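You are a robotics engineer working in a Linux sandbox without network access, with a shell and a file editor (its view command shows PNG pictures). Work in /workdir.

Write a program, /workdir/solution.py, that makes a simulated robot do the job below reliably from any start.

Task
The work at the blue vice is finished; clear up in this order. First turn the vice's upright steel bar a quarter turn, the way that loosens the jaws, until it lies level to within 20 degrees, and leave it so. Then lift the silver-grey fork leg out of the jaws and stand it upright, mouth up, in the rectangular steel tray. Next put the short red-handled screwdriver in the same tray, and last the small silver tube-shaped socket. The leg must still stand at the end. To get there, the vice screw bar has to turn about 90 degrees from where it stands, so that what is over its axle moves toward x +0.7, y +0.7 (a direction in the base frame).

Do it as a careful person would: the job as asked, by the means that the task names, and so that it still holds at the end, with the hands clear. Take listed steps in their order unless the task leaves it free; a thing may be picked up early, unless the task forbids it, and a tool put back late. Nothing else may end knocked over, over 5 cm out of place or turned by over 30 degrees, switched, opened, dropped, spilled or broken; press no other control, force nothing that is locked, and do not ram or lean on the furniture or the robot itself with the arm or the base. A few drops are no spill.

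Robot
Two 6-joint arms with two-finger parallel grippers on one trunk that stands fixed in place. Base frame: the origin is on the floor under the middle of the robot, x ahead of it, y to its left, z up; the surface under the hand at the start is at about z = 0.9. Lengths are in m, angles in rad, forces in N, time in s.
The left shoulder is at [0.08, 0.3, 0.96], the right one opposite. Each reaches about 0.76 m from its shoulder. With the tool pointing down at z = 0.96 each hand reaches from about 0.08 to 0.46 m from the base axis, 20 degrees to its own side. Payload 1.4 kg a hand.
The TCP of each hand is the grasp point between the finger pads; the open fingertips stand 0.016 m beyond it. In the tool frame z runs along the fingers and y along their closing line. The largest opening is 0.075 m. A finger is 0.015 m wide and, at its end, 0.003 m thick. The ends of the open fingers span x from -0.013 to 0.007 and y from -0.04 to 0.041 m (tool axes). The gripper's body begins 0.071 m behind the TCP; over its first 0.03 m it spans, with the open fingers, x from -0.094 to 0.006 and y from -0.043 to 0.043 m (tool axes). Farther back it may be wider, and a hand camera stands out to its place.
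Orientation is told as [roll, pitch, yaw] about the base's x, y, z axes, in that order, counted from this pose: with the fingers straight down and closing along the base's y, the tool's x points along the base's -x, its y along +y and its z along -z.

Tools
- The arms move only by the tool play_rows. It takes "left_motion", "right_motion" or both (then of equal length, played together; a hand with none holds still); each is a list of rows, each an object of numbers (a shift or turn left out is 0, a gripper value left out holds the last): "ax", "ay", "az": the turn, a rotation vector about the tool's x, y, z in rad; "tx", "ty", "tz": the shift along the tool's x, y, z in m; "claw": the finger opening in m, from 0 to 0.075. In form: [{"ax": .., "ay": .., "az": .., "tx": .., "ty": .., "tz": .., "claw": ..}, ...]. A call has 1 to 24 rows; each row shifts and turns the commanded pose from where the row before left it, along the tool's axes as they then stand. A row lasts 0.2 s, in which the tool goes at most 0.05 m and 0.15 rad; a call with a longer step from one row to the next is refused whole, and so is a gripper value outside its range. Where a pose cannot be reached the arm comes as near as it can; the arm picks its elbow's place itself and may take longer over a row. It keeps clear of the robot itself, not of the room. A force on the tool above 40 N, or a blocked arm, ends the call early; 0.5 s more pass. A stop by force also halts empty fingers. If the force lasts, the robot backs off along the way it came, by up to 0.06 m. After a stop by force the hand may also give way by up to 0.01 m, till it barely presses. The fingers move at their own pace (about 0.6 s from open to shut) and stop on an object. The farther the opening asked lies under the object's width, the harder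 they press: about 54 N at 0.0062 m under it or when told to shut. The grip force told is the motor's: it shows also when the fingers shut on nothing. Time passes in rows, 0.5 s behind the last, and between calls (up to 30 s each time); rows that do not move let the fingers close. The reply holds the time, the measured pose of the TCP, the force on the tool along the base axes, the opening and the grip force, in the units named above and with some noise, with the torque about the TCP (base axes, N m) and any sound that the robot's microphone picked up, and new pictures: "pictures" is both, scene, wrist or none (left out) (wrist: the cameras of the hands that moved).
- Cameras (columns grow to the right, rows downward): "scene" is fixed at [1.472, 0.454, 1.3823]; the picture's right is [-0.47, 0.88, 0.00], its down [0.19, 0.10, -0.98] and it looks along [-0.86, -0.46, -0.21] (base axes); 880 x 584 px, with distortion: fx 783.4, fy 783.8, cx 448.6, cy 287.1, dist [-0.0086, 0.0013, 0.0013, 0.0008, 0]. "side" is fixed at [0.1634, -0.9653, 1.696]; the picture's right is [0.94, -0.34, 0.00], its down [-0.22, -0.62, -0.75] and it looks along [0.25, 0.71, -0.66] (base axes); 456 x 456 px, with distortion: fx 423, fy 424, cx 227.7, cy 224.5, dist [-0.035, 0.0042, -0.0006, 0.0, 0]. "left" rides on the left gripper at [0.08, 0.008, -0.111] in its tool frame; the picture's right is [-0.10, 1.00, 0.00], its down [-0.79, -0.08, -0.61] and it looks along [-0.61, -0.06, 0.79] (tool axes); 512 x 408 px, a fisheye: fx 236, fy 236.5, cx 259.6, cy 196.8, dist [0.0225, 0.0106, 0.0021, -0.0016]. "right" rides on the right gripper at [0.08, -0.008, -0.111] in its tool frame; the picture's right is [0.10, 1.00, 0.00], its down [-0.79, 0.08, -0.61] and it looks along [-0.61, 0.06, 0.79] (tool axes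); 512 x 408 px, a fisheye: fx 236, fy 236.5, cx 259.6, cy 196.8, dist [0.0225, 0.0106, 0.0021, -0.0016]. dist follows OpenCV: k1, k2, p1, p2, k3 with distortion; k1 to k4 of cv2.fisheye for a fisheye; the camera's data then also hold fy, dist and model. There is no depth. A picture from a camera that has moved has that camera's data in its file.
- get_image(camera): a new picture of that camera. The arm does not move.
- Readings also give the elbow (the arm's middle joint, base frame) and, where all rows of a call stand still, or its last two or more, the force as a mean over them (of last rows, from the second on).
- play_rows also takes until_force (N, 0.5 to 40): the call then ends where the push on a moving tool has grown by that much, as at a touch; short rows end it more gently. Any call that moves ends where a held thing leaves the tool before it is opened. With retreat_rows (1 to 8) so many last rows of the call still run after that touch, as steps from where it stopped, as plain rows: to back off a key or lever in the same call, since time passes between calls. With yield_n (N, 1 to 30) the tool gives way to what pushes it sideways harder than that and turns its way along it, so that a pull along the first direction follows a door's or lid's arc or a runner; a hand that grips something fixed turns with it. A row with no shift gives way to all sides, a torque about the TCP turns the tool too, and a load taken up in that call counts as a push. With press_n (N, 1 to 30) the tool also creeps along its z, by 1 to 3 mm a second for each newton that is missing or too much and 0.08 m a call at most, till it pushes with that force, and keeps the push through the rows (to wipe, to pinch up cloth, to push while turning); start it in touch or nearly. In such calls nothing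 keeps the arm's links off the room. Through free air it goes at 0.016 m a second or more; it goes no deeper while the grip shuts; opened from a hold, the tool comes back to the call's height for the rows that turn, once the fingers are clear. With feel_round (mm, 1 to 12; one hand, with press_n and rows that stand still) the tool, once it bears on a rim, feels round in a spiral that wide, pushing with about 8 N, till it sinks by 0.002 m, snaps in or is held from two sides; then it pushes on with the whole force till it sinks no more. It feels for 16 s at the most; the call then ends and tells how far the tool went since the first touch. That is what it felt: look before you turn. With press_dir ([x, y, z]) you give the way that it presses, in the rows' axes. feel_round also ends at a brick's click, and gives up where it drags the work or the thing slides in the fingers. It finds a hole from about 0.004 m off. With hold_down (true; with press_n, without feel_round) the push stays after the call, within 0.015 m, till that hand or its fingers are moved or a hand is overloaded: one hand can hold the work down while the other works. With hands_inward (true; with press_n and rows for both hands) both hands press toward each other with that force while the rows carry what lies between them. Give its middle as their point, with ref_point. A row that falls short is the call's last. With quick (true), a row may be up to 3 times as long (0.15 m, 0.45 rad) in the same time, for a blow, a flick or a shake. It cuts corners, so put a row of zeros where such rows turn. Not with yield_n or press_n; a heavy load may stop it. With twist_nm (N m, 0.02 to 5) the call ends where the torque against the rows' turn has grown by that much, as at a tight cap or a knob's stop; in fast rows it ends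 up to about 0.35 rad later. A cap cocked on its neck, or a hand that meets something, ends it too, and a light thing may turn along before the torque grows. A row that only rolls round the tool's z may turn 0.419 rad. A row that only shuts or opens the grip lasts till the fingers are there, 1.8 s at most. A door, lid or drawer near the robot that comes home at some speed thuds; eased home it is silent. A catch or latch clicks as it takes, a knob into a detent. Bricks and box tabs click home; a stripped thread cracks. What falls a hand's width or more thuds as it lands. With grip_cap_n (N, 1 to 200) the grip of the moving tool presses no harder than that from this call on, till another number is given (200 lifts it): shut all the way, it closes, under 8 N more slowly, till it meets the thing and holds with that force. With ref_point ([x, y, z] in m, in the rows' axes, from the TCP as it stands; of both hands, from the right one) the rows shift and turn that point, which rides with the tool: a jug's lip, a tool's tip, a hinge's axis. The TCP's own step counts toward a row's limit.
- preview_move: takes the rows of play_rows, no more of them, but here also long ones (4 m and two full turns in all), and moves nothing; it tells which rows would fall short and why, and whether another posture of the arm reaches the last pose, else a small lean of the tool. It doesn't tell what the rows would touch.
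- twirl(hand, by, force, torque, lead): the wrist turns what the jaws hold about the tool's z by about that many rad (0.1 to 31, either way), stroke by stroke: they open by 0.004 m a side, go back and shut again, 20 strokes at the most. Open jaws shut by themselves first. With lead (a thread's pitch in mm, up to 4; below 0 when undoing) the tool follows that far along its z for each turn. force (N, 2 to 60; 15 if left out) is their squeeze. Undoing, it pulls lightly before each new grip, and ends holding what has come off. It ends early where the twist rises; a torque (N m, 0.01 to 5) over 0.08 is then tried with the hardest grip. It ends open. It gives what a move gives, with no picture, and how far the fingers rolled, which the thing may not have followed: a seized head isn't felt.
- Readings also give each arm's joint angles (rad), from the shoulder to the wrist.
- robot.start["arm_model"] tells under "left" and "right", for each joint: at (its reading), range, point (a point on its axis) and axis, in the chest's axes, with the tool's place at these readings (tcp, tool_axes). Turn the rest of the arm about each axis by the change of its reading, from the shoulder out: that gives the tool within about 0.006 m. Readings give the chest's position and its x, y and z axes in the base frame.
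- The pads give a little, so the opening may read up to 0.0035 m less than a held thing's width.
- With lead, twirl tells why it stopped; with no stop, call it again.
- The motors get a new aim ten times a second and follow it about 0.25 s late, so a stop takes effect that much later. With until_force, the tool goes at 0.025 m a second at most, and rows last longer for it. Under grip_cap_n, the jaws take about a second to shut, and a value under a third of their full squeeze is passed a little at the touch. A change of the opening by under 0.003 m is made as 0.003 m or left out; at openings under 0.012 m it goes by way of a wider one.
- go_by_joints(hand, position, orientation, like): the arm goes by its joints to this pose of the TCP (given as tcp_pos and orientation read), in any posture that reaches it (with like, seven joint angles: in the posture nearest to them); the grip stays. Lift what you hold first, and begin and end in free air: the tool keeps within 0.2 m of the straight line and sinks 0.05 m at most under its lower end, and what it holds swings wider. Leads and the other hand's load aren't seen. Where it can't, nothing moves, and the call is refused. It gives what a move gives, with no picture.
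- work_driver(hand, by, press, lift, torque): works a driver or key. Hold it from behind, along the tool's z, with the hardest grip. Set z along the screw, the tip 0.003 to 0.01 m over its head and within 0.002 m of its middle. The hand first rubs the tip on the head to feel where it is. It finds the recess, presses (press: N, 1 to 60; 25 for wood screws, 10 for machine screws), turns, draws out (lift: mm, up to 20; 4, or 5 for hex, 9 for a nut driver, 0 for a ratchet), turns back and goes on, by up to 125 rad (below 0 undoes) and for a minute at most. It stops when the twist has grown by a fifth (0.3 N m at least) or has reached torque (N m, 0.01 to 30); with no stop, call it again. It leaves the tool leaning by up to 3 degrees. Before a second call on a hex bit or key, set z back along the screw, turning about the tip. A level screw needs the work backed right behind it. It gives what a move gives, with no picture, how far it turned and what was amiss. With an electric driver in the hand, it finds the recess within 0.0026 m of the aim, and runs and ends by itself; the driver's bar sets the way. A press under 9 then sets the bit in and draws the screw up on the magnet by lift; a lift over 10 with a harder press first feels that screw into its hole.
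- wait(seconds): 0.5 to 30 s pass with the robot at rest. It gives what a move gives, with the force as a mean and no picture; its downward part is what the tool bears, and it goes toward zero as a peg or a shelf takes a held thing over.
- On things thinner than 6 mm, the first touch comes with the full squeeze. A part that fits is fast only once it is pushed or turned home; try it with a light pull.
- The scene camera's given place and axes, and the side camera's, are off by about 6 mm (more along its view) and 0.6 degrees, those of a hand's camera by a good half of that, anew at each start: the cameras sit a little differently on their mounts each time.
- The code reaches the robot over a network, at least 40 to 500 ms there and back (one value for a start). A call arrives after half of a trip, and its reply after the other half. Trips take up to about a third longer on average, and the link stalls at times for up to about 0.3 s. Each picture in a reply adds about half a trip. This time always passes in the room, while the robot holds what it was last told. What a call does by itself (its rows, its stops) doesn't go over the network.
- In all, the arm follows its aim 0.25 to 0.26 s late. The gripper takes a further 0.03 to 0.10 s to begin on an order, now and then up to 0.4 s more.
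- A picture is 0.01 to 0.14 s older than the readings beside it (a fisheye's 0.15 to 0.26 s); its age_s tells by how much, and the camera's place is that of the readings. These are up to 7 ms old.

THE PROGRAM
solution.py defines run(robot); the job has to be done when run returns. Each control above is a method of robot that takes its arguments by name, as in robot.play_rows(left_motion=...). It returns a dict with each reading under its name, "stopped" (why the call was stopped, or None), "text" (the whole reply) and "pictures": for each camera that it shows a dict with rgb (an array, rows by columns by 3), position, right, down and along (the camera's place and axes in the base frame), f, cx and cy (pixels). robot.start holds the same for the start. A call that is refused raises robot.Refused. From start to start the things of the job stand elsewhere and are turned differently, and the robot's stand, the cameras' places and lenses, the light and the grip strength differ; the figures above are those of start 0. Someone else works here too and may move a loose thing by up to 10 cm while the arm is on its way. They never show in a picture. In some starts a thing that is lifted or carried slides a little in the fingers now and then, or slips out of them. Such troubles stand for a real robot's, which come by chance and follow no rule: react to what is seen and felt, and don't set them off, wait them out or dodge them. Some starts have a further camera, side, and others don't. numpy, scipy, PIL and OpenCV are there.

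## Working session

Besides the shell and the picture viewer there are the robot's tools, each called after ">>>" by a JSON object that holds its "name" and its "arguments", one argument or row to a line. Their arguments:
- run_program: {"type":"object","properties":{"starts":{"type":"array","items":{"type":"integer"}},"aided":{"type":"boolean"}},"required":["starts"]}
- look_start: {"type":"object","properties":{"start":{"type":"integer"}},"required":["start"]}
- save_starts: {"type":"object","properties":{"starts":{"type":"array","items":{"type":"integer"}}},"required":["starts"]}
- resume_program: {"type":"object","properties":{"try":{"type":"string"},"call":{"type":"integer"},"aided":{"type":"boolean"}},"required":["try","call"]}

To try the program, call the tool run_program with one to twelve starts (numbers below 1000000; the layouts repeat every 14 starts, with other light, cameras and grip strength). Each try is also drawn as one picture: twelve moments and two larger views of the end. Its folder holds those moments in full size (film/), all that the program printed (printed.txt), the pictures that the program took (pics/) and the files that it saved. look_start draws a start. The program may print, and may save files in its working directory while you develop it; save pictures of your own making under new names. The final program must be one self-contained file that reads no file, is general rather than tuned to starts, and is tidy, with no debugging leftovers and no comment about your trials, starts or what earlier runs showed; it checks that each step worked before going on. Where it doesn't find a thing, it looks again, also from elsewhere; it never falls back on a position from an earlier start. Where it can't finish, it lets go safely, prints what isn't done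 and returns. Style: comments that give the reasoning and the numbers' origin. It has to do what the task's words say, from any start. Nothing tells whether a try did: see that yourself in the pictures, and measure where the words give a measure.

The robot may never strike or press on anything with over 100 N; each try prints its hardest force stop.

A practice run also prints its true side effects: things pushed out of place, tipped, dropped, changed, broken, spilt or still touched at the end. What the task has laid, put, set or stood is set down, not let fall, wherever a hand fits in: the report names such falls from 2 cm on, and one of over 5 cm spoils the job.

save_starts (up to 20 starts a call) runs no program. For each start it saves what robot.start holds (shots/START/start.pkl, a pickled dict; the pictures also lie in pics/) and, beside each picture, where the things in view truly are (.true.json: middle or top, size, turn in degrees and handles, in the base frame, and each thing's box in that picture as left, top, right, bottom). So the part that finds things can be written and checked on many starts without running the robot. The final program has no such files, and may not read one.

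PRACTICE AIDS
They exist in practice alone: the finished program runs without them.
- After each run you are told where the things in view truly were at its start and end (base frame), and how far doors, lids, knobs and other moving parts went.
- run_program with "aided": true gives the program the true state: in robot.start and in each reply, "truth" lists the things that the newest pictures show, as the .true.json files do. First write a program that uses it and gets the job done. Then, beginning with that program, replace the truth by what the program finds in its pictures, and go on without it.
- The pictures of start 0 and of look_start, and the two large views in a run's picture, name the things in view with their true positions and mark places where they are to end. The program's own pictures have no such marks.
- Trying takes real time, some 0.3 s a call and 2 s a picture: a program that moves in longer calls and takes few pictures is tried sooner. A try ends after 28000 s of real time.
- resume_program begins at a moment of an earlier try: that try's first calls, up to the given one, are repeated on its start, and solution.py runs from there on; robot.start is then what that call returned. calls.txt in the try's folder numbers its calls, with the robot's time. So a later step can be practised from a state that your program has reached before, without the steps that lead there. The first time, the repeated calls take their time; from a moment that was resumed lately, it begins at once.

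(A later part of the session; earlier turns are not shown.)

>>> {"name": "run_program", "arguments": {
  "starts": [125,126,128,129,124,135,136,137],
  "aided": true
}}

```text
start 125: the program ran to its end; ended at 73 s after 23 calls; force stops 0; side effects: none; picture: runs/034_start125/film.png
truly, at the start (base frame, m): vice screw bar middle [0.389, 0.27, 0.946], turned to 2250.0 degrees (shut 0.0, open 200.0); fork leg middle [0.481, 0.27, 1.124], turned 0.0 degrees; small steel tray top [0.647, 0.049, 0.904], turned 72.0 degrees; red screwdriver middle [0.665, -0.255, 0.912], turned 34.0 degrees; small steel tray middle [0.647, 0.049, 0.916], turned 72.0 degrees; 16 mm socket middle [0.553, -0.339, 0.916], turned 152.0 degrees; vice jaw middle [0.464, 0.27, 0.97], slid to 0.0375 (shut 0.0, open 0.08); oil bottle cap middle [0.46, 0.68, 0.935], turned -20.0 degrees; fork oil bottle middle [0.46, 0.68, 0.845], turned -20.0 degrees; new oil seal middle [0.17, 0.63, 0.755], turned 0.0 degrees; open grease tub middle [0.58, 0.68, 0.768], turned 0.0 degrees; new oil seal middle [0.12, 0.63, 0.755], turned 0.0 degrees; dust seal middle [0.175, 0.69, 0.756], turned 0.0 degrees; dust seal middle [0.12, 0.69, 0.756], turned 0.0 degrees; fork cap bolt middle [0.17, 0.745, 0.761], turned 0.0 degrees; left workbench drawer middle [0.695, -0.021, 0.778], slid to 0.0 (shut 0.0, open 0.415)
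truly, at the end (base frame, m): vice screw bar middle [0.388, 0.27, 0.946], turned to 2337.0 degrees (shut 0.0, open 200.0); fork leg middle [0.479, 0.27, 1.124], turned 0.0 degrees; small steel tray top [0.647, 0.049, 0.904], turned 72.0 degrees; red screwdriver middle [0.665, -0.255, 0.912], turned 34.0 degrees; small steel tray middle [0.647, 0.049, 0.916], turned 72.0 degrees; 16 mm socket middle [0.553, -0.339, 0.916], turned 152.0 degrees; vice jaw middle [0.463, 0.27, 0.97], slid to 0.039 (shut 0.0, open 0.08)
truly, parts that move: vice screw bar turns from 0 (shut) to 200 (open) degrees: 2250 at the start, 2250 to 2337 on the way, 2337 at the end; vice jaw slides from 0 (shut) to 80 (open) mm: 37.5 at the start, 37.5 to 39 on the way, 39 at the end; left workbench drawer slides from 0 (shut) to 415 (open) mm: 0 at the start, 0 to 0 on the way, 0 at the end
Stopped, as bar only. Not done: stand the leg in the tray, put the screwdriver in the tray, put the socket in the tray, pass the last check.

start 126: the program ran to its end; ended at 117 s after 35 calls; force stops 0; side effects: none; picture: runs/034_start126/film.png
truly, at the start (base frame, m): vice screw bar middle [0.502, -0.049, 0.946], turned to 2250.0 degrees (shut 0.0, open 200.0); fork leg middle [0.566, -0.114, 1.124], turned -45.0 degrees; small steel tray top [0.518, -0.366, 0.904], turned 83.0 degrees; red screwdriver middle [0.394, -0.617, 0.912], turned -89.0 degrees; small steel tray middle [0.518, -0.366, 0.916], turned 83.0 degrees; 16 mm socket middle [0.31, -0.533, 0.916], turned -96.0 degrees; spare battery middle [0.495, -0.707, 0.97], turned -135.0 degrees; spare battery release key middle [0.457, -0.745, 0.959], turned to -0.0 degrees (shut 0.0, open 12.0); battery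 charger middle [0.495, -0.707, 0.926], turned -135.0 degrees; left workbench drawer middle [0.512, -0.471, 0.778], slid to 0.0 (shut 0.0, open 0.415); new oil seal middle [0.566, 0.396, 0.755], turned -45.0 degrees; new oil seal middle [0.601, 0.361, 0.755], turned -45.0 degrees; dust seal middle [0.608, 0.438, 0.756], turned -45.0 degrees
truly, at the end (base frame, m): vice screw bar middle [0.501, -0.048, 0.946], turned to 2332.2 degrees (shut 0.0, open 200.0); fork leg middle [0.565, -0.113, 1.124], turned -45.0 degrees; small steel tray top [0.518, -0.366, 0.904], turned 83.0 degrees; red screwdriver middle [0.394, -0.617, 0.912], turned -89.0 degrees; small steel tray middle [0.518, -0.366, 0.916], turned 83.0 degrees; 16 mm socket middle [0.31, -0.533, 0.916], turned -96.0 degrees; vice jaw middle [0.553, -0.101, 0.97], slid to 0.0389 (shut 0.0, open 0.08)
truly, parts that move: vice screw bar turns from 0 (shut) to 200 (open) degrees: 2250 at the start, 2250 to 2332.2 on the way, 2332.2 at the end; spare battery release key turns from 0 (shut) to 12 (open) degrees: -0 at the start, -0 to -0 on the way, -0 at the end; left workbench drawer slides from 0 (shut) to 415 (open) mm: 0 at the start, 0 to 0 on the way, 0 at the end; vice jaw slides from 0 (shut) to 80 (open) mm: 37.5 at the start, 37.5 to 38.9 on the way, 38.9 at the end
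Stopped, as bar only. Not done: stand the leg in the tray, put the screwdriver in the tray, put the socket in the tray, pass the last check.

start 128: the program ran to its end; ended at 77 s after 22 calls; force stops 0; side effects: none; picture: runs/034_start128/film.png
truly, at the start (base frame, m): vice screw bar middle [0.431, -0.049, 0.946], turned to 2250.0 degrees (shut 0.0, open 200.0); fork leg middle [0.496, -0.114, 1.124], turned -45.0 degrees; small steel tray top [0.486, -0.392, 0.904], turned 28.0 degrees; red screwdriver middle [0.319, -0.563, 0.912], turned -19.0 degrees; small steel tray middle [0.486, -0.392, 0.916], turned 28.0 degrees; 16 mm socket middle [0.163, -0.694, 0.916], turned 70.0 degrees; spare battery middle [0.424, -0.707, 0.97], turned -135.0 degrees; battery charger middle [0.424, -0.707, 0.926], turned -135.0 degrees; spare battery release key middle [0.386, -0.745, 0.959], turned to -0.0 degrees (shut 0.0, open 12.0); left workbench drawer middle [0.442, -0.471, 0.778], slid to 0.0 (shut 0.0, open 0.415); new oil seal middle [0.495, 0.396, 0.755], turned -45.0 degrees; new oil seal middle [0.53, 0.361, 0.755], turned -45.0 degrees; dust seal middle [0.537, 0.438, 0.756], turned -45.0 degrees; dust seal middle [0.576, 0.4, 0.756], turned -45.0 degrees; fork cap bolt middle [0.576, 0.477, 0.761], turned -45.0 degrees; fork cap bolt middle [0.612, 0.442, 0.761], turned -45.0 degrees
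truly, at the end (base frame, m): vice screw bar middle [0.43, -0.048, 0.946], turned to 2330.1 degrees (shut 0.0, open 200.0); fork leg middle [0.495, -0.113, 1.124], turned -45.0 degrees; small steel tray top [0.486, -0.392, 0.904], turned 28.0 degrees; red screwdriver middle [0.319, -0.563, 0.912], turned -19.0 degrees; small steel tray middle [0.486, -0.392, 0.916], turned 28.0 degrees; 16 mm socket middle [0.163, -0.694, 0.916], turned 70.0 degrees; vice jaw middle [0.483, -0.101, 0.97], slid to 0.0388 (shut 0.0, open 0.08); left workbench drawer middle [0.442, -0.471, 0.778], slid to 0.0 (shut 0.0, open 0.415); new oil seal middle [0.495, 0.396, 0.755], turned -45.0 degrees; new oil seal middle [0.53, 0.361, 0.755], turned -45.0 degrees
truly, parts that move: vice screw bar turns from 0 (shut) to 200 (open) degrees: 2250 at the start, 2250 to 2330.1 on the way, 2330.1 at the end; spare battery release key turns from 0 (shut) to 12 (open) degrees: -0 at the start, -0 to -0 on the way, -0 at the end; left workbench drawer slides from 0 (shut) to 415 (open) mm: 0 at the start, 0 to 0 on the way, 0 at the end; vice jaw slides from 0 (shut) to 80 (open) mm: 37.5 at the start, 37.5 to 38.8 on the way, 38.8 at the end
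Stopped, as bar only. Not done: stand the leg in the tray, put the screwdriver in the tray, put the socket in the tray, pass the last check.

start 129: the program ran to its end; ended at 76 s after 25 calls; force stops 0; side effects: none; picture: runs/034_start129/film.png
truly, at the start (base frame, m): vice screw bar middle [0.439, 0.22, 0.946], turned to 2250.0 degrees (shut 0.0, open 200.0); fork leg middle [0.531, 0.22, 1.124], turned 0.0 degrees; small steel tray top [0.683, -0.034, 0.904], turned 172.0 degrees; red screwdriver middle [0.694, -0.403, 0.912], turned -67.0 degrees; small steel tray middle [0.683, -0.034, 0.916], turned 172.0 degrees; 16 mm socket middle [0.668, -0.238, 0.916], turned 26.0 degrees; vice jaw middle [0.514, 0.22, 0.97], slid to 0.0375 (shut 0.0, open 0.08); new oil seal middle [0.22, 0.58, 0.755], turned 0.0 degrees; new oil seal middle [0.17, 0.58, 0.755], turned 0.0 degrees; dust seal middle [0.225, 0.64, 0.756], turned 0.0 degrees; dust seal middle [0.17, 0.64, 0.756], turned 0.0 degrees; oil bottle cap middle [0.51, 0.63, 0.935], turned -20.0 degrees; fork oil bottle middle [0.51, 0.63, 0.845], turned -20.0 degrees; fork cap bolt middle [0.22, 0.695, 0.761], turned 0.0 degrees; left workbench drawer middle [0.745, -0.071, 0.778], slid to 0.0 (shut 0.0, open 0.415)
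truly, at the end (base frame, m): vice screw bar middle [0.438, 0.22, 0.946], turned to 2336.8 degrees (shut 0.0, open 200.0); fork leg middle [0.529, 0.22, 1.124], turned 0.0 degrees; small steel tray top [0.683, -0.034, 0.904], turned 172.0 degrees; red screwdriver middle [0.694, -0.403, 0.912], turned -67.0 degrees; small steel tray middle [0.683, -0.034, 0.916], turned 172.0 degrees; 16 mm socket middle [0.668, -0.238, 0.916], turned 26.0 degrees; vice jaw middle [0.513, 0.22, 0.97], slid to 0.0389 (shut 0.0, open 0.08)
truly, parts that move: vice screw bar turns from 0 (shut) to 200 (open) degrees: 2250 at the start, 2250 to 2336.8 on the way, 2336.8 at the end; vice jaw slides from 0 (shut) to 80 (open) mm: 37.5 at the start, 37.5 to 38.9 on the way, 38.9 at the end; left workbench drawer slides from 0 (shut) to 415 (open) mm: 0 at the start, 0 to 0 on the way, 0 at the end
Stopped, as bar only. Not done: stand the leg in the tray, put the screwdriver in the tray, put the socket in the tray, pass the last check.

start 124: the program ran to its end; ended at 85 s after 25 calls; force stops 0; side effects: none; picture: runs/034_start124/film.png
truly, at the start (base frame, m): vice screw bar middle [0.439, 0.27, 0.946], turned to 2250.0 degrees (shut 0.0, open 200.0); fork leg middle [0.531, 0.27, 1.124], turned 0.0 degrees; small steel tray top [0.701, -0.038, 0.904], turned 6.0 degrees; red screwdriver middle [0.667, -0.275, 0.912], turned 107.0 degrees; small steel tray middle [0.701, -0.038, 0.916], turned 6.0 degrees; 16 mm socket middle [0.649, -0.403, 0.916], turned 110.0 degrees; vice jaw middle [0.514, 0.27, 0.97], slid to 0.0375 (shut 0.0, open 0.08); new oil seal middle [0.22, 0.63, 0.755], turned 0.0 degrees; new oil seal middle [0.17, 0.63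, 0.755], turned 0.0 degrees; dust seal middle [0.225, 0.69, 0.756], turned 0.0 degrees; dust seal middle [0.17, 0.69, 0.756], turned 0.0 degrees; oil bottle cap middle [0.51, 0.68, 0.935], turned -20.0 degrees; fork oil bottle middle [0.51, 0.68, 0.845], turned -20.0 degrees
truly, at the end (base frame, m): vice screw bar middle [0.438, 0.27, 0.946], turned to 2338.1 degrees (shut 0.0, open 200.0); fork leg middle [0.529, 0.27, 1.124], turned 0.0 degrees; small steel tray top [0.701, -0.038, 0.904], turned 6.0 degrees; red screwdriver middle [0.667, -0.275, 0.912], turned 107.0 degrees; small steel tray middle [0.701, -0.038, 0.916], turned 6.0 degrees; 16 mm socket middle [0.649, -0.403, 0.916], turned 110.0 degrees; vice jaw middle [0.513, 0.27, 0.97], slid to 0.039 (shut 0.0, open 0.08)
truly, parts that move: vice screw bar turns from 0 (shut) to 200 (open) degrees: 2250 at the start, 2250 to 2338.1 on the way, 2338.1 at the end; vice jaw slides from 0 (shut) to 80 (open) mm: 37.5 at the start, 37.5 to 39 on the way, 39 at the end
Stopped, as bar only. Not done: stand the leg in the tray, put the screwdriver in the tray, put the socket in the tray, pass the last check.

start 135: the program ran to its end; ended at 80 s after 25 calls; force stops 0; side effects: none; picture: runs/034_start135/film.png
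truly, at the start (base frame, m): vice screw bar middle [0.339, 0.27, 0.946], turned to 2250.0 degrees (shut 0.0, open 200.0); fork leg middle [0.431, 0.27, 1.124], turned 0.0 degrees; small steel tray top [0.55, 0.001, 0.904], turned 93.0 degrees; red screwdriver middle [0.629, -0.224, 0.912], turned 33.0 degrees; small steel tray middle [0.55, 0.001, 0.916], turned 93.0 degrees; 16 mm socket middle [0.479, -0.231, 0.916], turned -51.0 degrees; vice jaw middle [0.414, 0.27, 0.97], slid to 0.0375 (shut 0.0, open 0.08); fork oil bottle middle [0.41, 0.68, 0.845], turned -20.0 degrees; open grease tub middle [0.53, 0.68, 0.768], turned 0.0 degrees; new oil seal middle [0.12, 0.63, 0.755], turned 0.0 degrees; degreaser bottle trigger middle [0.643, 0.68, 0.975], turned to -0.0 degrees (shut 0.0, open 20.0); dust seal middle [0.125, 0.69, 0.756], turned 0.0 degrees; new oil seal middle [0.07, 0.63, 0.755], turned 0.0 degrees; degreaser bottle middle [0.68, 0.68, 0.885], turned 0.0 degrees; dust seal middle [0.07, 0.69, 0.756], turned 0.0 degrees; fork cap bolt middle [0.12, 0.745, 0.761], turned 0.0 degrees
truly, at the end (base frame, m): vice screw bar middle [0.338, 0.27, 0.946], turned to 2337.6 degrees (shut 0.0, open 200.0); fork leg middle [0.429, 0.27, 1.124], turned 0.0 degrees; small steel tray top [0.55, 0.001, 0.904], turned 93.0 degrees; red screwdriver middle [0.629, -0.224, 0.912], turned 33.0 degrees; small steel tray middle [0.55, 0.001, 0.916], turned 93.0 degrees; 16 mm socket middle [0.479, -0.231, 0.916], turned -51.0 degrees; vice jaw middle [0.413, 0.27, 0.97], slid to 0.039 (shut 0.0, open 0.08); oil bottle cap middle [0.41, 0.68, 0.935], turned -20.0 degrees
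truly, parts that move: vice screw bar turns from 0 (shut) to 200 (open) degrees: 2250 at the start, 2250 to 2337.6 on the way, 2337.6 at the end; vice jaw slides from 0 (shut) to 80 (open) mm: 37.5 at the start, 37.5 to 39 on the way, 39 at the end; degreaser bottle trigger turns from 0 (shut) to 20 (open) degrees: -0 at the start, -0 to -0 on the way, -0 at the end
Stopped, as bar only. Not done: stand the leg in the tray, put the screwdriver in the tray, put the socket in the tray, pass the last check.

start 136: the program ran to its end; ended at 71 s after 24 calls; force stops 0; side effects: none; picture: runs/034_start136/film.png
truly, at the start (base frame, m): vice screw bar middle [0.339, 0.27, 0.946], turned to 2250.0 degrees (shut 0.0, open 200.0); fork leg middle [0.431, 0.27, 1.124], turned 0.0 degrees; small steel tray top [0.555, 0.054, 0.904], turned 5.0 degrees; red screwdriver middle [0.639, -0.34, 0.912], turned -46.0 degrees; small steel tray middle [0.555, 0.054, 0.916], turned 5.0 degrees; 16 mm socket middle [0.517, -0.183, 0.916], turned -68.0 degrees; vice jaw middle [0.414, 0.27, 0.97], slid to 0.0375 (shut 0.0, open 0.08); oil bottle cap middle [0.41, 0.68, 0.935], turned -20.0 degrees; fork oil bottle middle [0.41, 0.68, 0.845], turned -20.0 degrees; open grease tub middle [0.53, 0.68, 0.768], turned 0.0 degrees; new oil seal middle [0.12, 0.63, 0.755], turned 0.0 degrees; left workbench drawer middle [0.645, -0.021, 0.778], slid to 0.0 (shut 0.0, open 0.415); degreaser bottle trigger middle [0.643, 0.68, 0.975], turned to -0.0 degrees (shut 0.0, open 20.0); dust seal middle [0.125, 0.69, 0.756], turned 0.0 degrees; new oil seal middle [0.07, 0.63, 0.755], turned 0.0 degrees; wire brush middle [0.645, -0.591, 0.92], turned 0.0 degrees
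truly, at the end (base frame, m): vice screw bar middle [0.338, 0.27, 0.946], turned to 2337.6 degrees (shut 0.0, open 200.0); fork leg middle [0.429, 0.27, 1.124], turned 0.0 degrees; small steel tray top [0.555, 0.054, 0.904], turned 5.0 degrees; red screwdriver middle [0.639, -0.34, 0.912], turned -46.0 degrees; small steel tray middle [0.555, 0.054, 0.916], turned 5.0 degrees; 16 mm socket middle [0.517, -0.183, 0.916], turned -68.0 degrees; vice jaw middle [0.413, 0.27, 0.97], slid to 0.039 (shut 0.0, open 0.08); oil bottle cap middle [0.41, 0.68, 0.935], turned -20.0 degrees
truly, parts that move: vice screw bar turns from 0 (shut) to 200 (open) degrees: 2250 at the start, 2250 to 2337.6 on the way, 2337.6 at the end; vice jaw slides from 0 (shut) to 80 (open) mm: 37.5 at the start, 37.5 to 39 on the way, 39 at the end; left workbench drawer slides from 0 (shut) to 415 (open) mm: 0 at the start, 0 to 0 on the way, 0 at the end; degreaser bottle trigger turns from 0 (shut) to 20 (open) degrees: -0 at the start, -0 to -0 on the way, -0 at the end; spare battery release key turns from 0 (shut) to 12 (open) degrees: -0 at the start, -0 to -0 on the way, -0 at the end
Stopped, as bar only. Not done: stand the leg in the tray, put the screwdriver in the tray, put the socket in the tray, pass the last check.

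start 137: the program ran to its end; ended at 74 s after 24 calls; force stops 0; side effects: none; picture: runs/034_start137/film.png
truly, at the start (base frame, m): vice screw bar middle [0.339, 0.27, 0.946], turned to 2250.0 degrees (shut 0.0, open 200.0); fork leg middle [0.431, 0.27, 1.124], turned 0.0 degrees; small steel tray top [0.61, 0.065, 0.904], turned 18.0 degrees; red screwdriver middle [0.581, -0.223, 0.912], turned -46.0 degrees; small steel tray middle [0.61, 0.065, 0.916], turned 18.0 degrees; 16 mm socket middle [0.574, -0.413, 0.916], turned 169.0 degrees; vice jaw middle [0.414, 0.27, 0.97], slid to 0.0375 (shut 0.0, open 0.08); oil bottle cap middle [0.41, 0.68, 0.935], turned -20.0 degrees; fork oil bottle middle [0.41, 0.68, 0.845], turned -20.0 degrees; open grease tub middle [0.53, 0.68, 0.768], turned 0.0 degrees; new oil seal middle [0.12, 0.63, 0.755], turned 0.0 degrees; degreaser bottle trigger middle [0.643, 0.68, 0.975], turned to -0.0 degrees (shut 0.0, open 20.0); left workbench drawer middle [0.645, -0.021, 0.778], slid to 0.0 (shut 0.0, open 0.415); dust seal middle [0.125, 0.69, 0.756], turned 0.0 degrees; wire brush middle [0.645, -0.591, 0.92], turned 0.0 degrees; degreaser bottle middle [0.68, 0.68, 0.885], turned 0.0 degrees
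truly, at the end (base frame, m): vice screw bar middle [0.338, 0.27, 0.946], turned to 2339.2 degrees (shut 0.0, open 200.0); fork leg middle [0.429, 0.27, 1.124], turned 0.0 degrees; small steel tray top [0.61, 0.065, 0.904], turned 18.0 degrees; red screwdriver middle [0.581, -0.223, 0.912], turned -46.0 degrees; small steel tray middle [0.61, 0.065, 0.916], turned 18.0 degrees; 16 mm socket middle [0.574, -0.413, 0.916], turned 169.0 degrees; vice jaw middle [0.413, 0.27, 0.97], slid to 0.039 (shut 0.0, open 0.08); oil bottle cap middle [0.41, 0.68, 0.935], turned -20.0 degrees
truly, parts that move: vice screw bar turns from 0 (shut) to 200 (open) degrees: 2250 at the start, 2250 to 2339.2 on the way, 2339.2 at the end; vice jaw slides from 0 (shut) to 80 (open) mm: 37.5 at the start, 37.5 to 39 on the way, 39 at the end; degreaser bottle trigger turns from 0 (shut) to 20 (open) degrees: -0 at the start, -0 to -0 on the way, -0 at the end; left workbench drawer slides from 0 (shut) to 415 (open) mm: 0 at the start, 0 to 0 on the way, 0 at the end; spare battery release key turns from 0 (shut) to 12 (open) degrees: -0 at the start, -0 to -0 on the way, -0 at the end
Stopped, as bar only. Not done: stand the leg in the tray, put the screwdriver in the tray, put the socket in the tray, pass the last check.
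```

```bash
cd /workdir && for s in 126 128 125; do grep -E "loosen_vice|TRUTH bar|discover bar" runs/034_start$s/dbg.txt | cut -c1-150 | grep -vE "travel|grip|leg .*screw" | sed -E 's/discover bar.*; (bar [0-9]+)/   est \1/'; echo; done
```

```text
 10 l loosen_vice n7 true (473,-62,1015) lag (4,-1,-1) [-0.4 -0.2 -0.4] w0.0 el1.26  
 11 l settle<loosen_vice n3 true (477,-63,1016) lag (3,-1,-3) [-0.3 -0.2 -0.2] w0.0 el1.25  
 12 l loosen_vice n24 true (530,-14,1003) lag (7,10,-14) [2.  0.2 1.4] w0.0 el1.26  
 13 l loosen_vice n14 true (556,-9,966) lag (-3,8,-23) [2.3 2.5 0.6] w0.0 el1.32  
 14 l rest<loosen_vice n1 true (556,-8,965) lag (-3,8,-23) [2.3 2.5 0.6] w0.0 el1.33  
 15 l loosen_vice n11 true (509,30,1028) lag (-3,2,4) [-0.1 -0.2 -0.2] w0.0 el1.46  
      TRUTH bar (76.59999999999991,); leg (565, -113, 1124, -45.0, 0)
      discover bar ['scene', 'side', 'left', 'right'] True vice (567,-110,900) y-45 t0.0; leg (567,-110,1124) y-45 t0.0; tray (519,-362,916) y82 t0.0;
 24 l loosen_vice n7 true (541,1,988) lag (2,-3,-3) [-0.1 -0.1 -0. ] w0.0 el1.25  
 25 l settle<loosen_vice n3 true (542,1,985) lag (3,-3,-1) [-0.4 -0.5  0. ] w0.0 el1.25  
 26 l loosen_vice n13 true (557,-5,962) lag (-4,5,-20) [ 1.5  2.2 -0. ] w0.0 el1.32  
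 27 l rest<loosen_vice n1 true (557,-5,962) lag (-4,5,-19) [ 1.5  2.2 -0. ] w0.0 el1.32  
 28 l loosen_vice n11 true (510,32,1028) lag (-3,2,3) [ 0.  -0.4 -0.1] w0.0 el1.45  
      TRUTH bar (82.19999999999982,)
      discover bar ['scene', 'side', 'left', 'right'] True vice (567,-110,900) y-45 t0.0; leg (567,-110,1124) y-45 t0.0; tray (519,-362,916) y83 t0.0;

 10 l loosen_vice n6 true (404,-66,1014) lag (2,-4,-0) [-0.9 -0.2 -0.1] w0.0 el1.54  
 11 l settle<loosen_vice n3 true (406,-69,1015) lag (2,-3,-2) [-0.5  0.  -0.2] w0.0 el1.54  
 12 l loosen_vice n24 true (459,-22,1000) lag (7,10,-12) [ 2.1 -0.1  1.5] w0.0 el1.59  
 13 l loosen_vice n14 true (486,-13,961) lag (-2,6,-19) [2.1 2.1 0.6] w0.0 el1.67  
 14 l rest<loosen_vice n1 true (486,-13,961) lag (-2,6,-19) [2.1 2.1 0.6] w0.0 el1.67  
 15 l loosen_vice n11 true (442,30,1028) lag (-2,2,2) [ 0.1 -0.4 -0. ] w0.0 el1.73  
      TRUTH bar (80.09999999999991,); leg (495, -113, 1124, -45.0, 0)
      discover bar ['scene', 'side', 'left', 'right'] True vice (496,-117,900) y-45 t0.0; leg (496,-117,1123) y-45 t0.0; tray (485,-397,916) y28 t0.2;

 12 l loosen_vice n6 true (384,242,1015) lag (1,1,-2) [-0.1  0.1 -0. ] w0.0 el2.18  
 13 l loosen_vice n24 true (386,316,995) lag (-1,9,-6) [1.7 0.5 1.4] w0.0 el2.27  
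 14 l loosen_vice n14 true (399,337,951) lag (-4,4,-9) [0.6 1.4 0.7] w0.0 el2.39  
 15 l rest<loosen_vice n1 true (399,337,951) lag (-4,4,-9) [0.6 1.4 0.7] w0.0 el2.39  
 16 l loosen_vice n11 true (337,342,1015) lag (-0,1,6) [ 0.2 -0.9 -0.2] w0.0 el2.29  
      TRUTH bar (87.0,); leg (479, 270, 1124, 0.0, 0)
      discover bar ['scene', 'side', 'left', 'right'] True vice (480,272,900) y0 t0.1; leg (479,272,1123) y0 t0.0; tray (647,50,916) y72 t0.3; scre (6
```

```bash
cd /workdir && ./build.sh final && cmp core.py solution.py && python t14.py 0 0 1 2>&1 | tail -15 && cat src/h_leg.py src/i_small.py
```

```text
0 ok 53 19
1 ok 55 19
2 ok 55 20
3 ok 55 17
4 ok 57 19
5 ok 57 18
6 ok 57 18
7 ok 57 19
8 ok 55 18
9 ok 57 18
10 ok 57 17
11 ok 56 17
12 ok 55 18
13 ok 57 19


# -------------------------------------------------------------------------------------- the leg

LEG_WIDTH, LEG_WEIGHT = 0.039, 6.2  # at the grip; in N, from how far it bends the arm
LEG_MARGIN = 0.03  # its foot passes so high over jaws and rim; the arm's bending is known to 15 mm


def leg_grip(arm, point, back=0.0):
    """The hand pointing away from its arm's foot, so far short of this point.

    It points 12 degrees upward, more in line with the arm than level, which adds 18 mm of reach.
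    """
    heading = bearing(point - arm.foot)
    return Pose(point - back * level_way(heading), tool_axes(heading, 102 * DEG))


def leg_reach(arm, point):
    """The reach that the arm has to spare when it holds the leg at this point."""
    grip = leg_grip(arm, point)
    return arm.spare_reach(grip.p, grip.R)


def leg_spot(bench, arm):
    """Where on the tray's floor this arm best stands the leg, and the reach it has to spare there.

    The small things will go where the tray is nearest to their arm, so the leg keeps far from there.
    """
    foot = min((arm.foot for arm in bench.arms), key=lambda foot: norm(foot - bench.where("screwdriver").p))
    spots = bench.where("tray").outer(floor_grid(0.038, 0.015))  # its corners' 26 mm, and 12 for the miss
    taken = spots[np.argmin(norm(spots - foot))]
    spare = np.array([leg_reach(arm, spot + (GRIP_HEIGHT + RIM_HEIGHT + LEG_MARGIN) * UP) for spot in spots])
    best = np.argmax(norm(spots - taken) - 0.15 * tightness(spare))
    return spots[best], spare[best]


def leg_foot(bench):
    return bench.where("leg").outer(-GRIP_HEIGHT * UP)


def upright(bench, arm, foot):
    """The hand's pose that holds the leg plumb with its foot at this point."""
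    grip = leg_grip(arm, foot + GRIP_HEIGHT * UP)
    held = arm.pose.inverse() @ bench.where("leg")
    lean = np.cross((grip @ held).R[:, 2], UP)
    return Pose(grip.p, turn(lean) @ grip.R @ held.R) @ held.inverse()


def grip_leg(bench, arm):
    """Take the leg just under its flare: there it hangs plumb and can't slide down."""
    def grip(back, high=0.007):  # coming in so high keeps the left finger 20 mm over the lug
        return leg_grip(arm, bench.where("leg").p + high * UP, back)

    for _ in range(3):
        bench.travel(arm, grip(0.09))
        bench.look(arm.side)
        arm.move(grip(0.04))
        arm.settle(grip(0.04))
        bench.look(arm.side)
        arm.move(grip(0.005), grip(-0.003, 0.0), speed=CREEP)  # friction stops it some 3 mm short
        bench.belief.loosen("leg", spread(0.002, 0.5 * DEG))
        bench.look(arm.side)
        if seen(bench.fits["leg"]) and norm(arm.pose.inner(bench.where("leg").p)) < 0.01:
            arm.grip(0)
            if abs(arm.opening - LEG_WIDTH) < 0.005:
                held = arm.pose.inverse() @ bench.where("leg")
                bench.belief.place("leg", Pose(held.p * [1, 0, 1], held.R), spread(0.002, DEG), arm.side)
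                return
            arm.grip(OPEN)
        arm.move(grip(0.005), grip(0.09))
    raise GiveUp("the leg can't be gripped")


def carry_leg(bench, arm):
    """Lift the leg and set it on its spot, in one slow call.

    The leg's weight bends the arm by 8 cm.  At the end of a call the robot may take so much for a
    blocked arm and let it sink, so no call ends with the leg in the air.
    """
    vice, foot, spot = bench.where("vice"), leg_foot(bench), leg_spot(bench, arm)[0]
    if bench.sight.in_jaws(foot):
        way = [arm.pose.shifted((BENCH + JAW_TOP + LEG_MARGIN - foot[2]) * UP),
               upright(bench, arm, vice.outer([0.03, -0.115, JAW_TOP + LEG_MARGIN]))]  # past the jaws' right end
    else:
        way = [arm.pose.shifted((BENCH + RIM_HEIGHT + LEG_MARGIN - foot[2]) * UP)]
    # The way ends 5 mm under the floor, so that the foot is surely down before the weight is.
    way += [upright(bench, arm, spot + high * UP) for high in (RIM_HEIGHT + LEG_MARGIN, -0.005)]
    arm.move(*way, speed=0.04, weight=LEG_WEIGHT, until_force=40)  # until_force slows it to 25 mm/s


def holds_leg(arm):
    """The tube is 39 mm thick, and 49 at the flare if it has slid."""
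    return LEG_WIDTH - 0.008 < arm.opening < LEG_WIDTH + 0.012


def held_leg_stands(bench, arm):
    """Look whether the held leg's foot is on the tray's floor, and set the leg plumb over it."""
    for _ in range(4):
        # Between the pads it may have slid (tool x) and, above all, swung (about tool y).
        bench.belief.loosen("leg", spread((0.003, 0.001, 0.002), (DEG, 2.5 * DEG, DEG)))
        bench.look()
        if seen(bench.fits["leg"]):
            bench.find("tray", [bench.other(arm)])
            foot = bench.where("tray").inner(leg_foot(bench))
            # Its corners reach 26 mm from its axis; the wall would hold it 12 mm and more too high.
            if (np.abs(foot[:2]) > TRAY_FLOOR - 0.026).any() or foot[2] > FLOOR_HEIGHT + 0.012:
                return False
            if bench.where("leg").lean < 2 * DEG:  # it would tip over at 7 degrees
                return True
            arm.settle(upright(bench, arm, leg_foot(bench)))
    return False


def let_go_of_leg(bench, arm):
    """Open and draw back; the leg is then expected to stand under where it was held."""
    standing = bench.sight.ground(leg_foot(bench), bench.where("leg").yaw).shifted(GRIP_HEIGHT * UP)
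    bench.belief.place("leg", standing, on_bench(0.003 if holds_leg(arm) else 0.01, 4 * DEG))
    arm.grip(OPEN)
    point = arm.pose.p + 0.015 * UP  # up first, for the lug's sake
    arm.move(leg_grip(arm, point, 0.005), leg_grip(arm, point, 0.09), speed=CREEP, partly=True)


def stand_leg(bench):
    """Stand the leg in the tray; if it slips and lands on its foot, take it again."""
    def spare(arm):
        top = bench.where("leg").p + (JAW_TOP - SLIDE_TOP + LEG_MARGIN) * UP
        return min(leg_reach(arm, top), leg_spot(bench, arm)[1])

    for _ in range(5):
        for name in ("tray", "leg"):
            bench.find(name, bench.arms)
        if bench.sight.in_tray(leg_foot(bench)):
            return
        arm = max(bench.arms, key=spare)
        if spare(arm) < 0:
            raise GiveUp("neither arm reaches both the leg and the tray")
        bench.watch(bench.other(arm), "tray")
        grip_leg(bench, arm)
        try:
            bench.look()
            bench.find("tray", [bench.other(arm)])
            for _ in range(3):
                carry_leg(bench, arm)
                if not holds_leg(arm) or held_leg_stands(bench, arm):
                    break
        finally:  # between the calls the leg always rests on its foot
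            let_go_of_leg(bench, arm)
        bench.watch(arm, "tray")
        bench.look()
    raise GiveUp("the leg doesn't get into the tray")


# ----------------------------------------------------------------------------- the small things

TILTS = np.arange(25, 51, 5) * DEG  # tilt gives reach; beyond 50 degrees the camera meets the bench
HEADINGS = np.arange(-90, 91, 7.5) * DEG  # counted from the way out from the arm's foot
WRIST_STRAIN = 0.1  # per square rad of that; it keeps the wrist straight where nothing else decides
BANKS = np.array([0, 15, 30]) * DEG  # at 30 degrees the pads still reach 5 mm past a thing's middle
# They travel 17 mm over the rim and no higher, so that a slip lets them fall less than 5 cm.
LIFT = RIM_HEIGHT + 0.017 - FLOOR_HEIGHT
# The shifts by which they may be slid over the bench: up to 15 cm in twelve directions.
SLIDES = np.array([far * level_way(heading) for far in np.arange(16) * 0.01 for heading in np.arange(12) * 30 * DEG])
RELEASE = 0.042  # the opening that lets them go, with 9 mm a side
# Balls that cover each of them: place along its x, and radius.
BODIES = {"screwdriver": [(-0.017, 0.012), (0, 0.012), (0.02, 0.011), (0.045, 0.003), (0.062, 0.003), (0.08, 0.003)],
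          "socket": [(0, 0.014)]}
# Where each can be gripped: place along its x, and thickness there.  It is carried by the first.
HOLDS = {"screwdriver": [(0, 0.024), (0.06, 0.005)], "socket": [(0, 0.024)]}
# A way to take or lay down a thing: the hand's pose, the spot on the ground under it, and how it closes.
Way = collections.namedtuple("Way", "strain grip spot heading opening bank along thickness", defaults=(0, 0, 0))
# A thing in the hand: rest is its pose on the ground when the hand grips at the origin with a heading of zero.
Load = collections.namedtuple("Load", "name tilt rest")


def low_grip(spot, heading, tilt, bank=0.0):
    """The hand's pose round a small thing that rests on this spot, with the fingertips 2 mm over it.

    A bank swings the hand to its right, round the thing's middle, and so brings the wrist that way.
    """
    # The tips' lowest corner is at (7, 15, 16) mm in the tool's frame, some 4 mm ahead of the TCP.
    rise = (0.007 * np.sin(tilt) + 0.016 * np.cos(tilt)
            + (0.002 - LYING.p[2] + 0.015 * np.sin(abs(bank))) / np.cos(bank))
    swing = turn(bank * level_way(heading))
    return Pose(spot + LYING.p + rise * swing[:, 2] - 0.004 * level_way(heading), swing @ tool_axes(heading, tilt))


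def facing(grip):
    """The level way along the pads."""
    return unit(np.cross(grip.R[:, 1], UP))


def lifted(grip):
    """The pose in which a small thing is carried; drawn back a little, since reach ends with height."""
    return grip.shifted(LIFT * UP - 0.022 * facing(grip))


def load_of(bench, name, heading, tilt, along=0.0):
    """The closing fingers turn a lying thing into line, pointing toward the hand or away from it."""
    if stands(bench.where(name)):
        return Load(name, tilt, STANDING)
    toward = np.cos(bench.where(name).yaw - heading) < 0
    return Load(name, tilt, LYING.nudged(np.r_[0, 0, 0, np.pi * toward * UP]) @ Pose([-along, 0, 0]))


def body(load, grips):
    """Centres and radii of the balls that cover a thing in the shut fingers."""
    along, radii = np.transpose(BODIES[load.name])
    ahead = 0.004 + load.rest.p[0] + load.rest.R[0, 0] * along
    return grips.p[..., None, :] + ahead[:, None] * facing(grips), radii


def off_rim(bench, load, grips):
    """How far a gripped thing keeps outside the tray's overhanging rim as it is lifted."""
    (low, radii), (high, _) = body(load, grips), body(load, lifted(grips))
    return np.min([beyond_rim(bench.where("tray").inner(centres)) - radii for centres in (low, high)], axis=(0, -1))


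def holds(arm, thickness=0.024):
    """Whether the shut fingers have a small thing between them; it may lie askew or be held off its middle."""
    return abs(arm.opening - thickness) < 0.012


def moved(before, now):
    """Whether a thing lies so differently that the 12 mm that a plan has to spare are used up."""
    return norm(now.p - before.p) > 0.012 or abs(now.R[:, 0] @ before.R[:, 0]) < np.cos(12 * DEG)


def crowding(bench, load, grips, opening):
    """How near the hand and the thing in it come to other things, at each of several places."""
    hand = hand_balls(opening)
    centres = grips.p[:, None] + hand[:, :3] @ grips.R.T
    return (tightness(bench.gaps(centres, hand[:, 3], (load.name, "bench"))).sum(1) / 2
            + tightness(bench.gaps(*body(load, grips), (load.name, "bench", "tray")).min(1))
            # The fingertips belong on the bench, but the camera (the last ball) has to stay off it.
            + tightness(bench.gaps(centres[:, -1], hand[-1, 3], (load.name,))))


def strains(bench, arm, load, grips, opening, ahead=0.0):
    """How awkward a grip and a lift from so far ahead of it are at several places, as reach or room run out."""
    spare = np.min([arm.spare_reach(p, grips.R) for p in (grips.p, lifted(grips).p + ahead * facing(grips))], axis=0)
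    strain = np.where(spare > 0, tightness(spare), np.inf)
    strain[spare > 0] += crowding(bench, load, Pose(grips.p[spare > 0], grips.R), opening)
    return strain


def easiest(arm, ways):
    """The way of least strain whose grip the joints allow with 7 degrees to spare, also lifted and backed off."""
    for way in sorted(ways, key=lambda way: way.strain):
        poses = way.grip, lifted(way.grip), way.grip.backed(0.11)
        if np.isfinite(way.strain) and all(arm.joints_for(pose, slack=7 * DEG) is not None for pose in poses):
            return way
    return None


def way_to_take(bench, arm, name, tilt, bank, along, thickness):
    """The easiest heading from which to grip a thing at this hold, or None; a bank leans toward the arm."""
    thing, ways = bench.where(name), []
    spot = bench.sight.ground(thing.outer([along, 0, 0])).p
    for offset in HEADINGS:
        heading, inward = bearing(spot - arm.foot) + offset, -bank * np.sign(offset)
        load, grip = load_of(bench, name, heading, tilt, along), low_grip(spot, heading, tilt, inward)
        skew = bank if stands(thing) else abs(wrap(thing.yaw - heading, np.pi))
        if skew < 45 * DEG:  # else the fingers wouldn't turn it into line
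            # Both things are 24 mm thick, a tilted finger is 25 mm long there, and 12 mm a side are spare.
            opening = min(0.024 / np.cos(skew) + 0.025 * np.tan(skew) + 0.024, OPEN)
            grip = grip.shifted((opening - 0.024) / 2 * np.sin(abs(inward)) * UP)  # the open lower finger's room
            # A skew counts like a margin at the end of a 6 cm lever; a banked grip bears less of it.
            strain = (strains(bench, arm, load, Pose([grip.p], grip.R), opening)[0]
                      + tightness(0.06 * (48 * DEG - bank / 2 - skew)) + WRIST_STRAIN * offset ** 2
                      + tightness(off_rim(bench, load, grip) + 0.008))  # a little way under the rim is no touch
            ways.append(Way(strain, grip, spot, heading, opening, inward, along, thickness))
    return easiest(arm, ways)


def way_to_put(bench, arm, load):
    """The easiest heading and spot with which to lay a held thing on the tray's floor, or None."""
    tray, ways = bench.where("tray"), []
    spots = tray.outer(floor_grid(0.015, 0.015))
    for offset in HEADINGS:
        heading = bearing(tray.p - arm.foot) + offset
        grips = low_grip(spots, heading, load.tilt)
        centres, radii = body(load, grips)
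        # At the height of their middles the sloping wall stands 5 mm outside the floor's edge.
        room = ((TRAY_FLOOR + 0.005 - np.abs(tray.inner(centres)[..., :2])).min(-1) - radii).min(1)
        strain = strains(bench, arm, load, grips, RELEASE) + tightness(room) + WRIST_STRAIN * offset ** 2
        best = strain.argmin()
        ways.append(Way(strain[best], Pose(grips.p[best], grips.R), spots[best], heading, RELEASE))
    return easiest(arm, ways)


def plan(bench, name):
    """The arm and tilt with which a thing is most easily both taken and laid down, and how to take it.

    Only if the thing is out of reach otherwise is it gripped by its shaft, or with a bank; each
    gains up to 6 cm.
    """
    for bank, hold in itertools.product(BANKS, HOLDS[name]):
        plans = []
        for arm, tilt in itertools.product(bench.arms, TILTS):
            way = way_to_take(bench, arm, name, tilt, bank, *hold)
            then = way and way_to_put(bench, arm, load_of(bench, name, way.heading, tilt))
            if then:
                plans.append((way.strain + then.strain, arm, tilt, way))
        if plans:
            return min(plans, key=lambda entry: entry[0])[1:]
    return None


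def take(bench, arm, name, way):
    """Look twice, reach in and grip; False if the thing has gone elsewhere or was missed."""
    planned = bench.where(name)

    def grip(back):
        spot = bench.sight.ground(bench.where(name).outer([way.along, 0, 0])).p
        return way.grip.shifted(spot - way.spot).backed(back)

    bench.travel(arm, grip(0.11))
    for back in (0.05, 0.02):  # at the nearer look the tips are still higher than the things
        bench.look()
        if not bench.shows(name) or moved(planned, bench.where(name)):
            bench.belief.place(name, planned, on_bench(0.005, 8 * DEG))  # the hand may hide its true place
            arm.move(arm.pose.backed(0.06), partly=True)
            return False
        arm.move(grip(back), claw=OPEN if back > 0.02 else way.opening, partly=True)
        arm.settle(grip(back))
    arm.move(grip(-0.003), speed=CREEP, partly=True)  # friction stops it some 3 mm short
    arm.settle(grip(0), within=0.005)
    shut = way.thickness - 0.005 if way.bank else 0  # a full squeeze would pop the thing out of a shallow grip
    if way.bank:  # the lower finger rises as it closes; the hand sinks in step, 6 mm ahead for friction's sake
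        closed = np.r_[0, np.arange(0, way.opening - shut, 0.004)]
        arm.play([arm.aim.shifted(-(0.006 + by / 2 * np.sin(abs(way.bank))) * UP) for by in closed],
                 claw=way.opening - closed)
    arm.grip(shut)
    if not holds(arm, way.thickness):
        let_go(arm, way.opening)
        return False
    return True


def slide(bench, arm, load, start, margin):
    """Slide the gripped thing the shortest way to where it is in reach and this far off the tray's rim."""
    halfway, ends = start.shifted(SLIDES / 2), start.shifted(SLIDES)
    inland = bench.where("vice").inner(lifted(ends).p)[:, 0]  # the first slide is the one of length zero
    free = ((off_rim(bench, load, ends) > margin) & (inland >= min(inland[0], 0.03))
            & (off_rim(bench, load, halfway) > min(off_rim(bench, load, start), margin) - 0.003))
    near_edge = np.maximum(0.08 - inland, 0)  # should it slip, it is to land a hand's width from the edge
    strain = (strains(bench, arm, load, ends, arm.opening, ahead=load.rest.p[0])
              + crowding(bench, load, halfway, arm.opening))
    shift = SLIDES[np.where(free, norm(SLIDES) + 2 * near_edge + margin * strain, np.inf).argmin()]
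    if shift.any():
        start = start.shifted(shift + FLOOR_HEIGHT * UP)
        arm.move(start, speed=CREEP, partly=True)
        arm.settle(start, within=0.006)
    return start


def lift(bench, arm, load):
    """Lift the gripped thing; False if it slips out or stays down.

    If it doesn't come half way up, it is caught under the tray's rim and has to slide farther.
    """
    height = lifted(arm.pose).p[2] + FLOOR_HEIGHT
    for margin in (0.008, 0.03):
        start = slide(bench, arm, load, arm.pose, margin)
        top = Pose([*lifted(start).p[:2], height], start.R)
        arm.move(top.shifted(0.007 * UP), partly=True)  # friction and sag keep it 7 to 20 mm low
        if not holds(arm):
            return False
        if arm.pose.p[2] > height - LIFT / 2:
            arm.settle(top, within=0.006)
            return True
        arm.move(start)
    return False


def carry(bench, arm, load, goal):
    """Carry the thing level to a pose: straight, or bowed toward the arm's foot to pass leg and vice."""
    half, routes = arm.pose.nudged(arm.pose.twist_to(goal) / 2), []
    for bow in (0.0, 0.04, 0.08):
        path = arm.line([half.shifted(bow * unit((arm.foot - half.p) * [1, 1, 0])), goal])
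        if path:
            gap = min(bench.gaps(*balls, ("bench",) + LOOSE).min()
                      for q in path for balls in (arm.balls(q), body(load, arm.true_pose(q))))
            routes.append((min(gap, 0.015) - 0.05 * bow, path))
    arm.follow(max(routes, key=lambda route: route[0], default=(0, None))[1], SLOW)


def put(bench, arm, load):
    """Carry the held thing low over the bench and lay it in the tray, unless it slips on the way."""
    for _ in range(4):
        tray, way = bench.where("tray"), way_to_put(bench, arm, load)
        if way is None:
            raise GiveUp("the tray is out of reach")
        if holds(arm):
            carry(bench, arm, load, lifted(way.grip))
        if not holds(arm):
            return
        bench.look()
        bench.find("tray", [bench.other(arm)])
        if not moved(tray, bench.where("tray")):
            spot = bench.where("tray").outer(tray.inner(way.spot))
            grip = low_grip(spot, way.heading, load.tilt)
            # Friction stops it as short as it did when it gripped; pressing on would only push the tray.
            arm.move(lifted(grip), grip, speed=CREEP, partly=True)
            return
    raise GiveUp("the tray doesn't stay in one place")


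def let_go(arm, opening):
    """Open just enough and draw the fingers out along themselves."""
    arm.grip(opening)
    arm.move(arm.pose.backed(0.03), speed=CREEP, partly=True)
    arm.move(arm.pose.backed(0.08), partly=True)
    arm.grip(OPEN)


def fetch(bench, name, arm, tilt, way):
    """One attempt to take a thing to the tray; it ends with the hand empty and drawn back."""
    bench.watch(bench.other(arm), "tray")
    if take(bench, arm, name, way):
        load, taken = load_of(bench, name, way.heading, tilt, way.along), arm.pose
        try:
            if way.bank or way.along:  # such a grip is too weak to lift with: it only draws the thing nearer
                slide(bench, arm, load, Pose(taken.p, tool_axes(way.heading, tilt)), 0.03)
            elif lift(bench, arm, load):
                put(bench, arm, load)
        except GiveUp:  # it is set down where it lay
            arm.move(*[lifted(taken)] * int(arm.pose.p[2] > taken.p[2] + 0.02), taken, partly=True)
            raise
        finally:  # laid down or slipped, it is now expected under the hand
            under = bench.sight.ground(arm.pose.p + 0.004 * facing(arm.pose), bearing(facing(arm.pose)))
            bench.belief.place(name, under @ load.rest, on_bench(0.005, 8 * DEG))
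            let_go(arm, RELEASE)
    bench.watch(arm, name)


def stow(bench, name):
    """Put a small thing in the tray; if it is moved, missed or lost, find it and begin again."""
    doubted = False
    for _ in range(10):  # a round is spent on each move by someone else, each drag and each slip
        for thing in ("tray", name):
            bench.find(thing, bench.arms)
        if bench.sight.in_tray(bench.where(name).p):
            return
        chosen = plan(bench, name)
        if chosen:
            fetch(bench, name, *chosen)
        elif doubted:
            raise GiveUp(f"no arm reaches both the {name} and the tray")
        else:  # perhaps something else was taken for it
            doubted = True
            for arm in bench.arms:
                bench.travel(arm, bench.drawn_back(arm, -0.4))
            bench.lose(name)
        bench.look()
    raise GiveUp(f"the {name} doesn't get into the tray")
```

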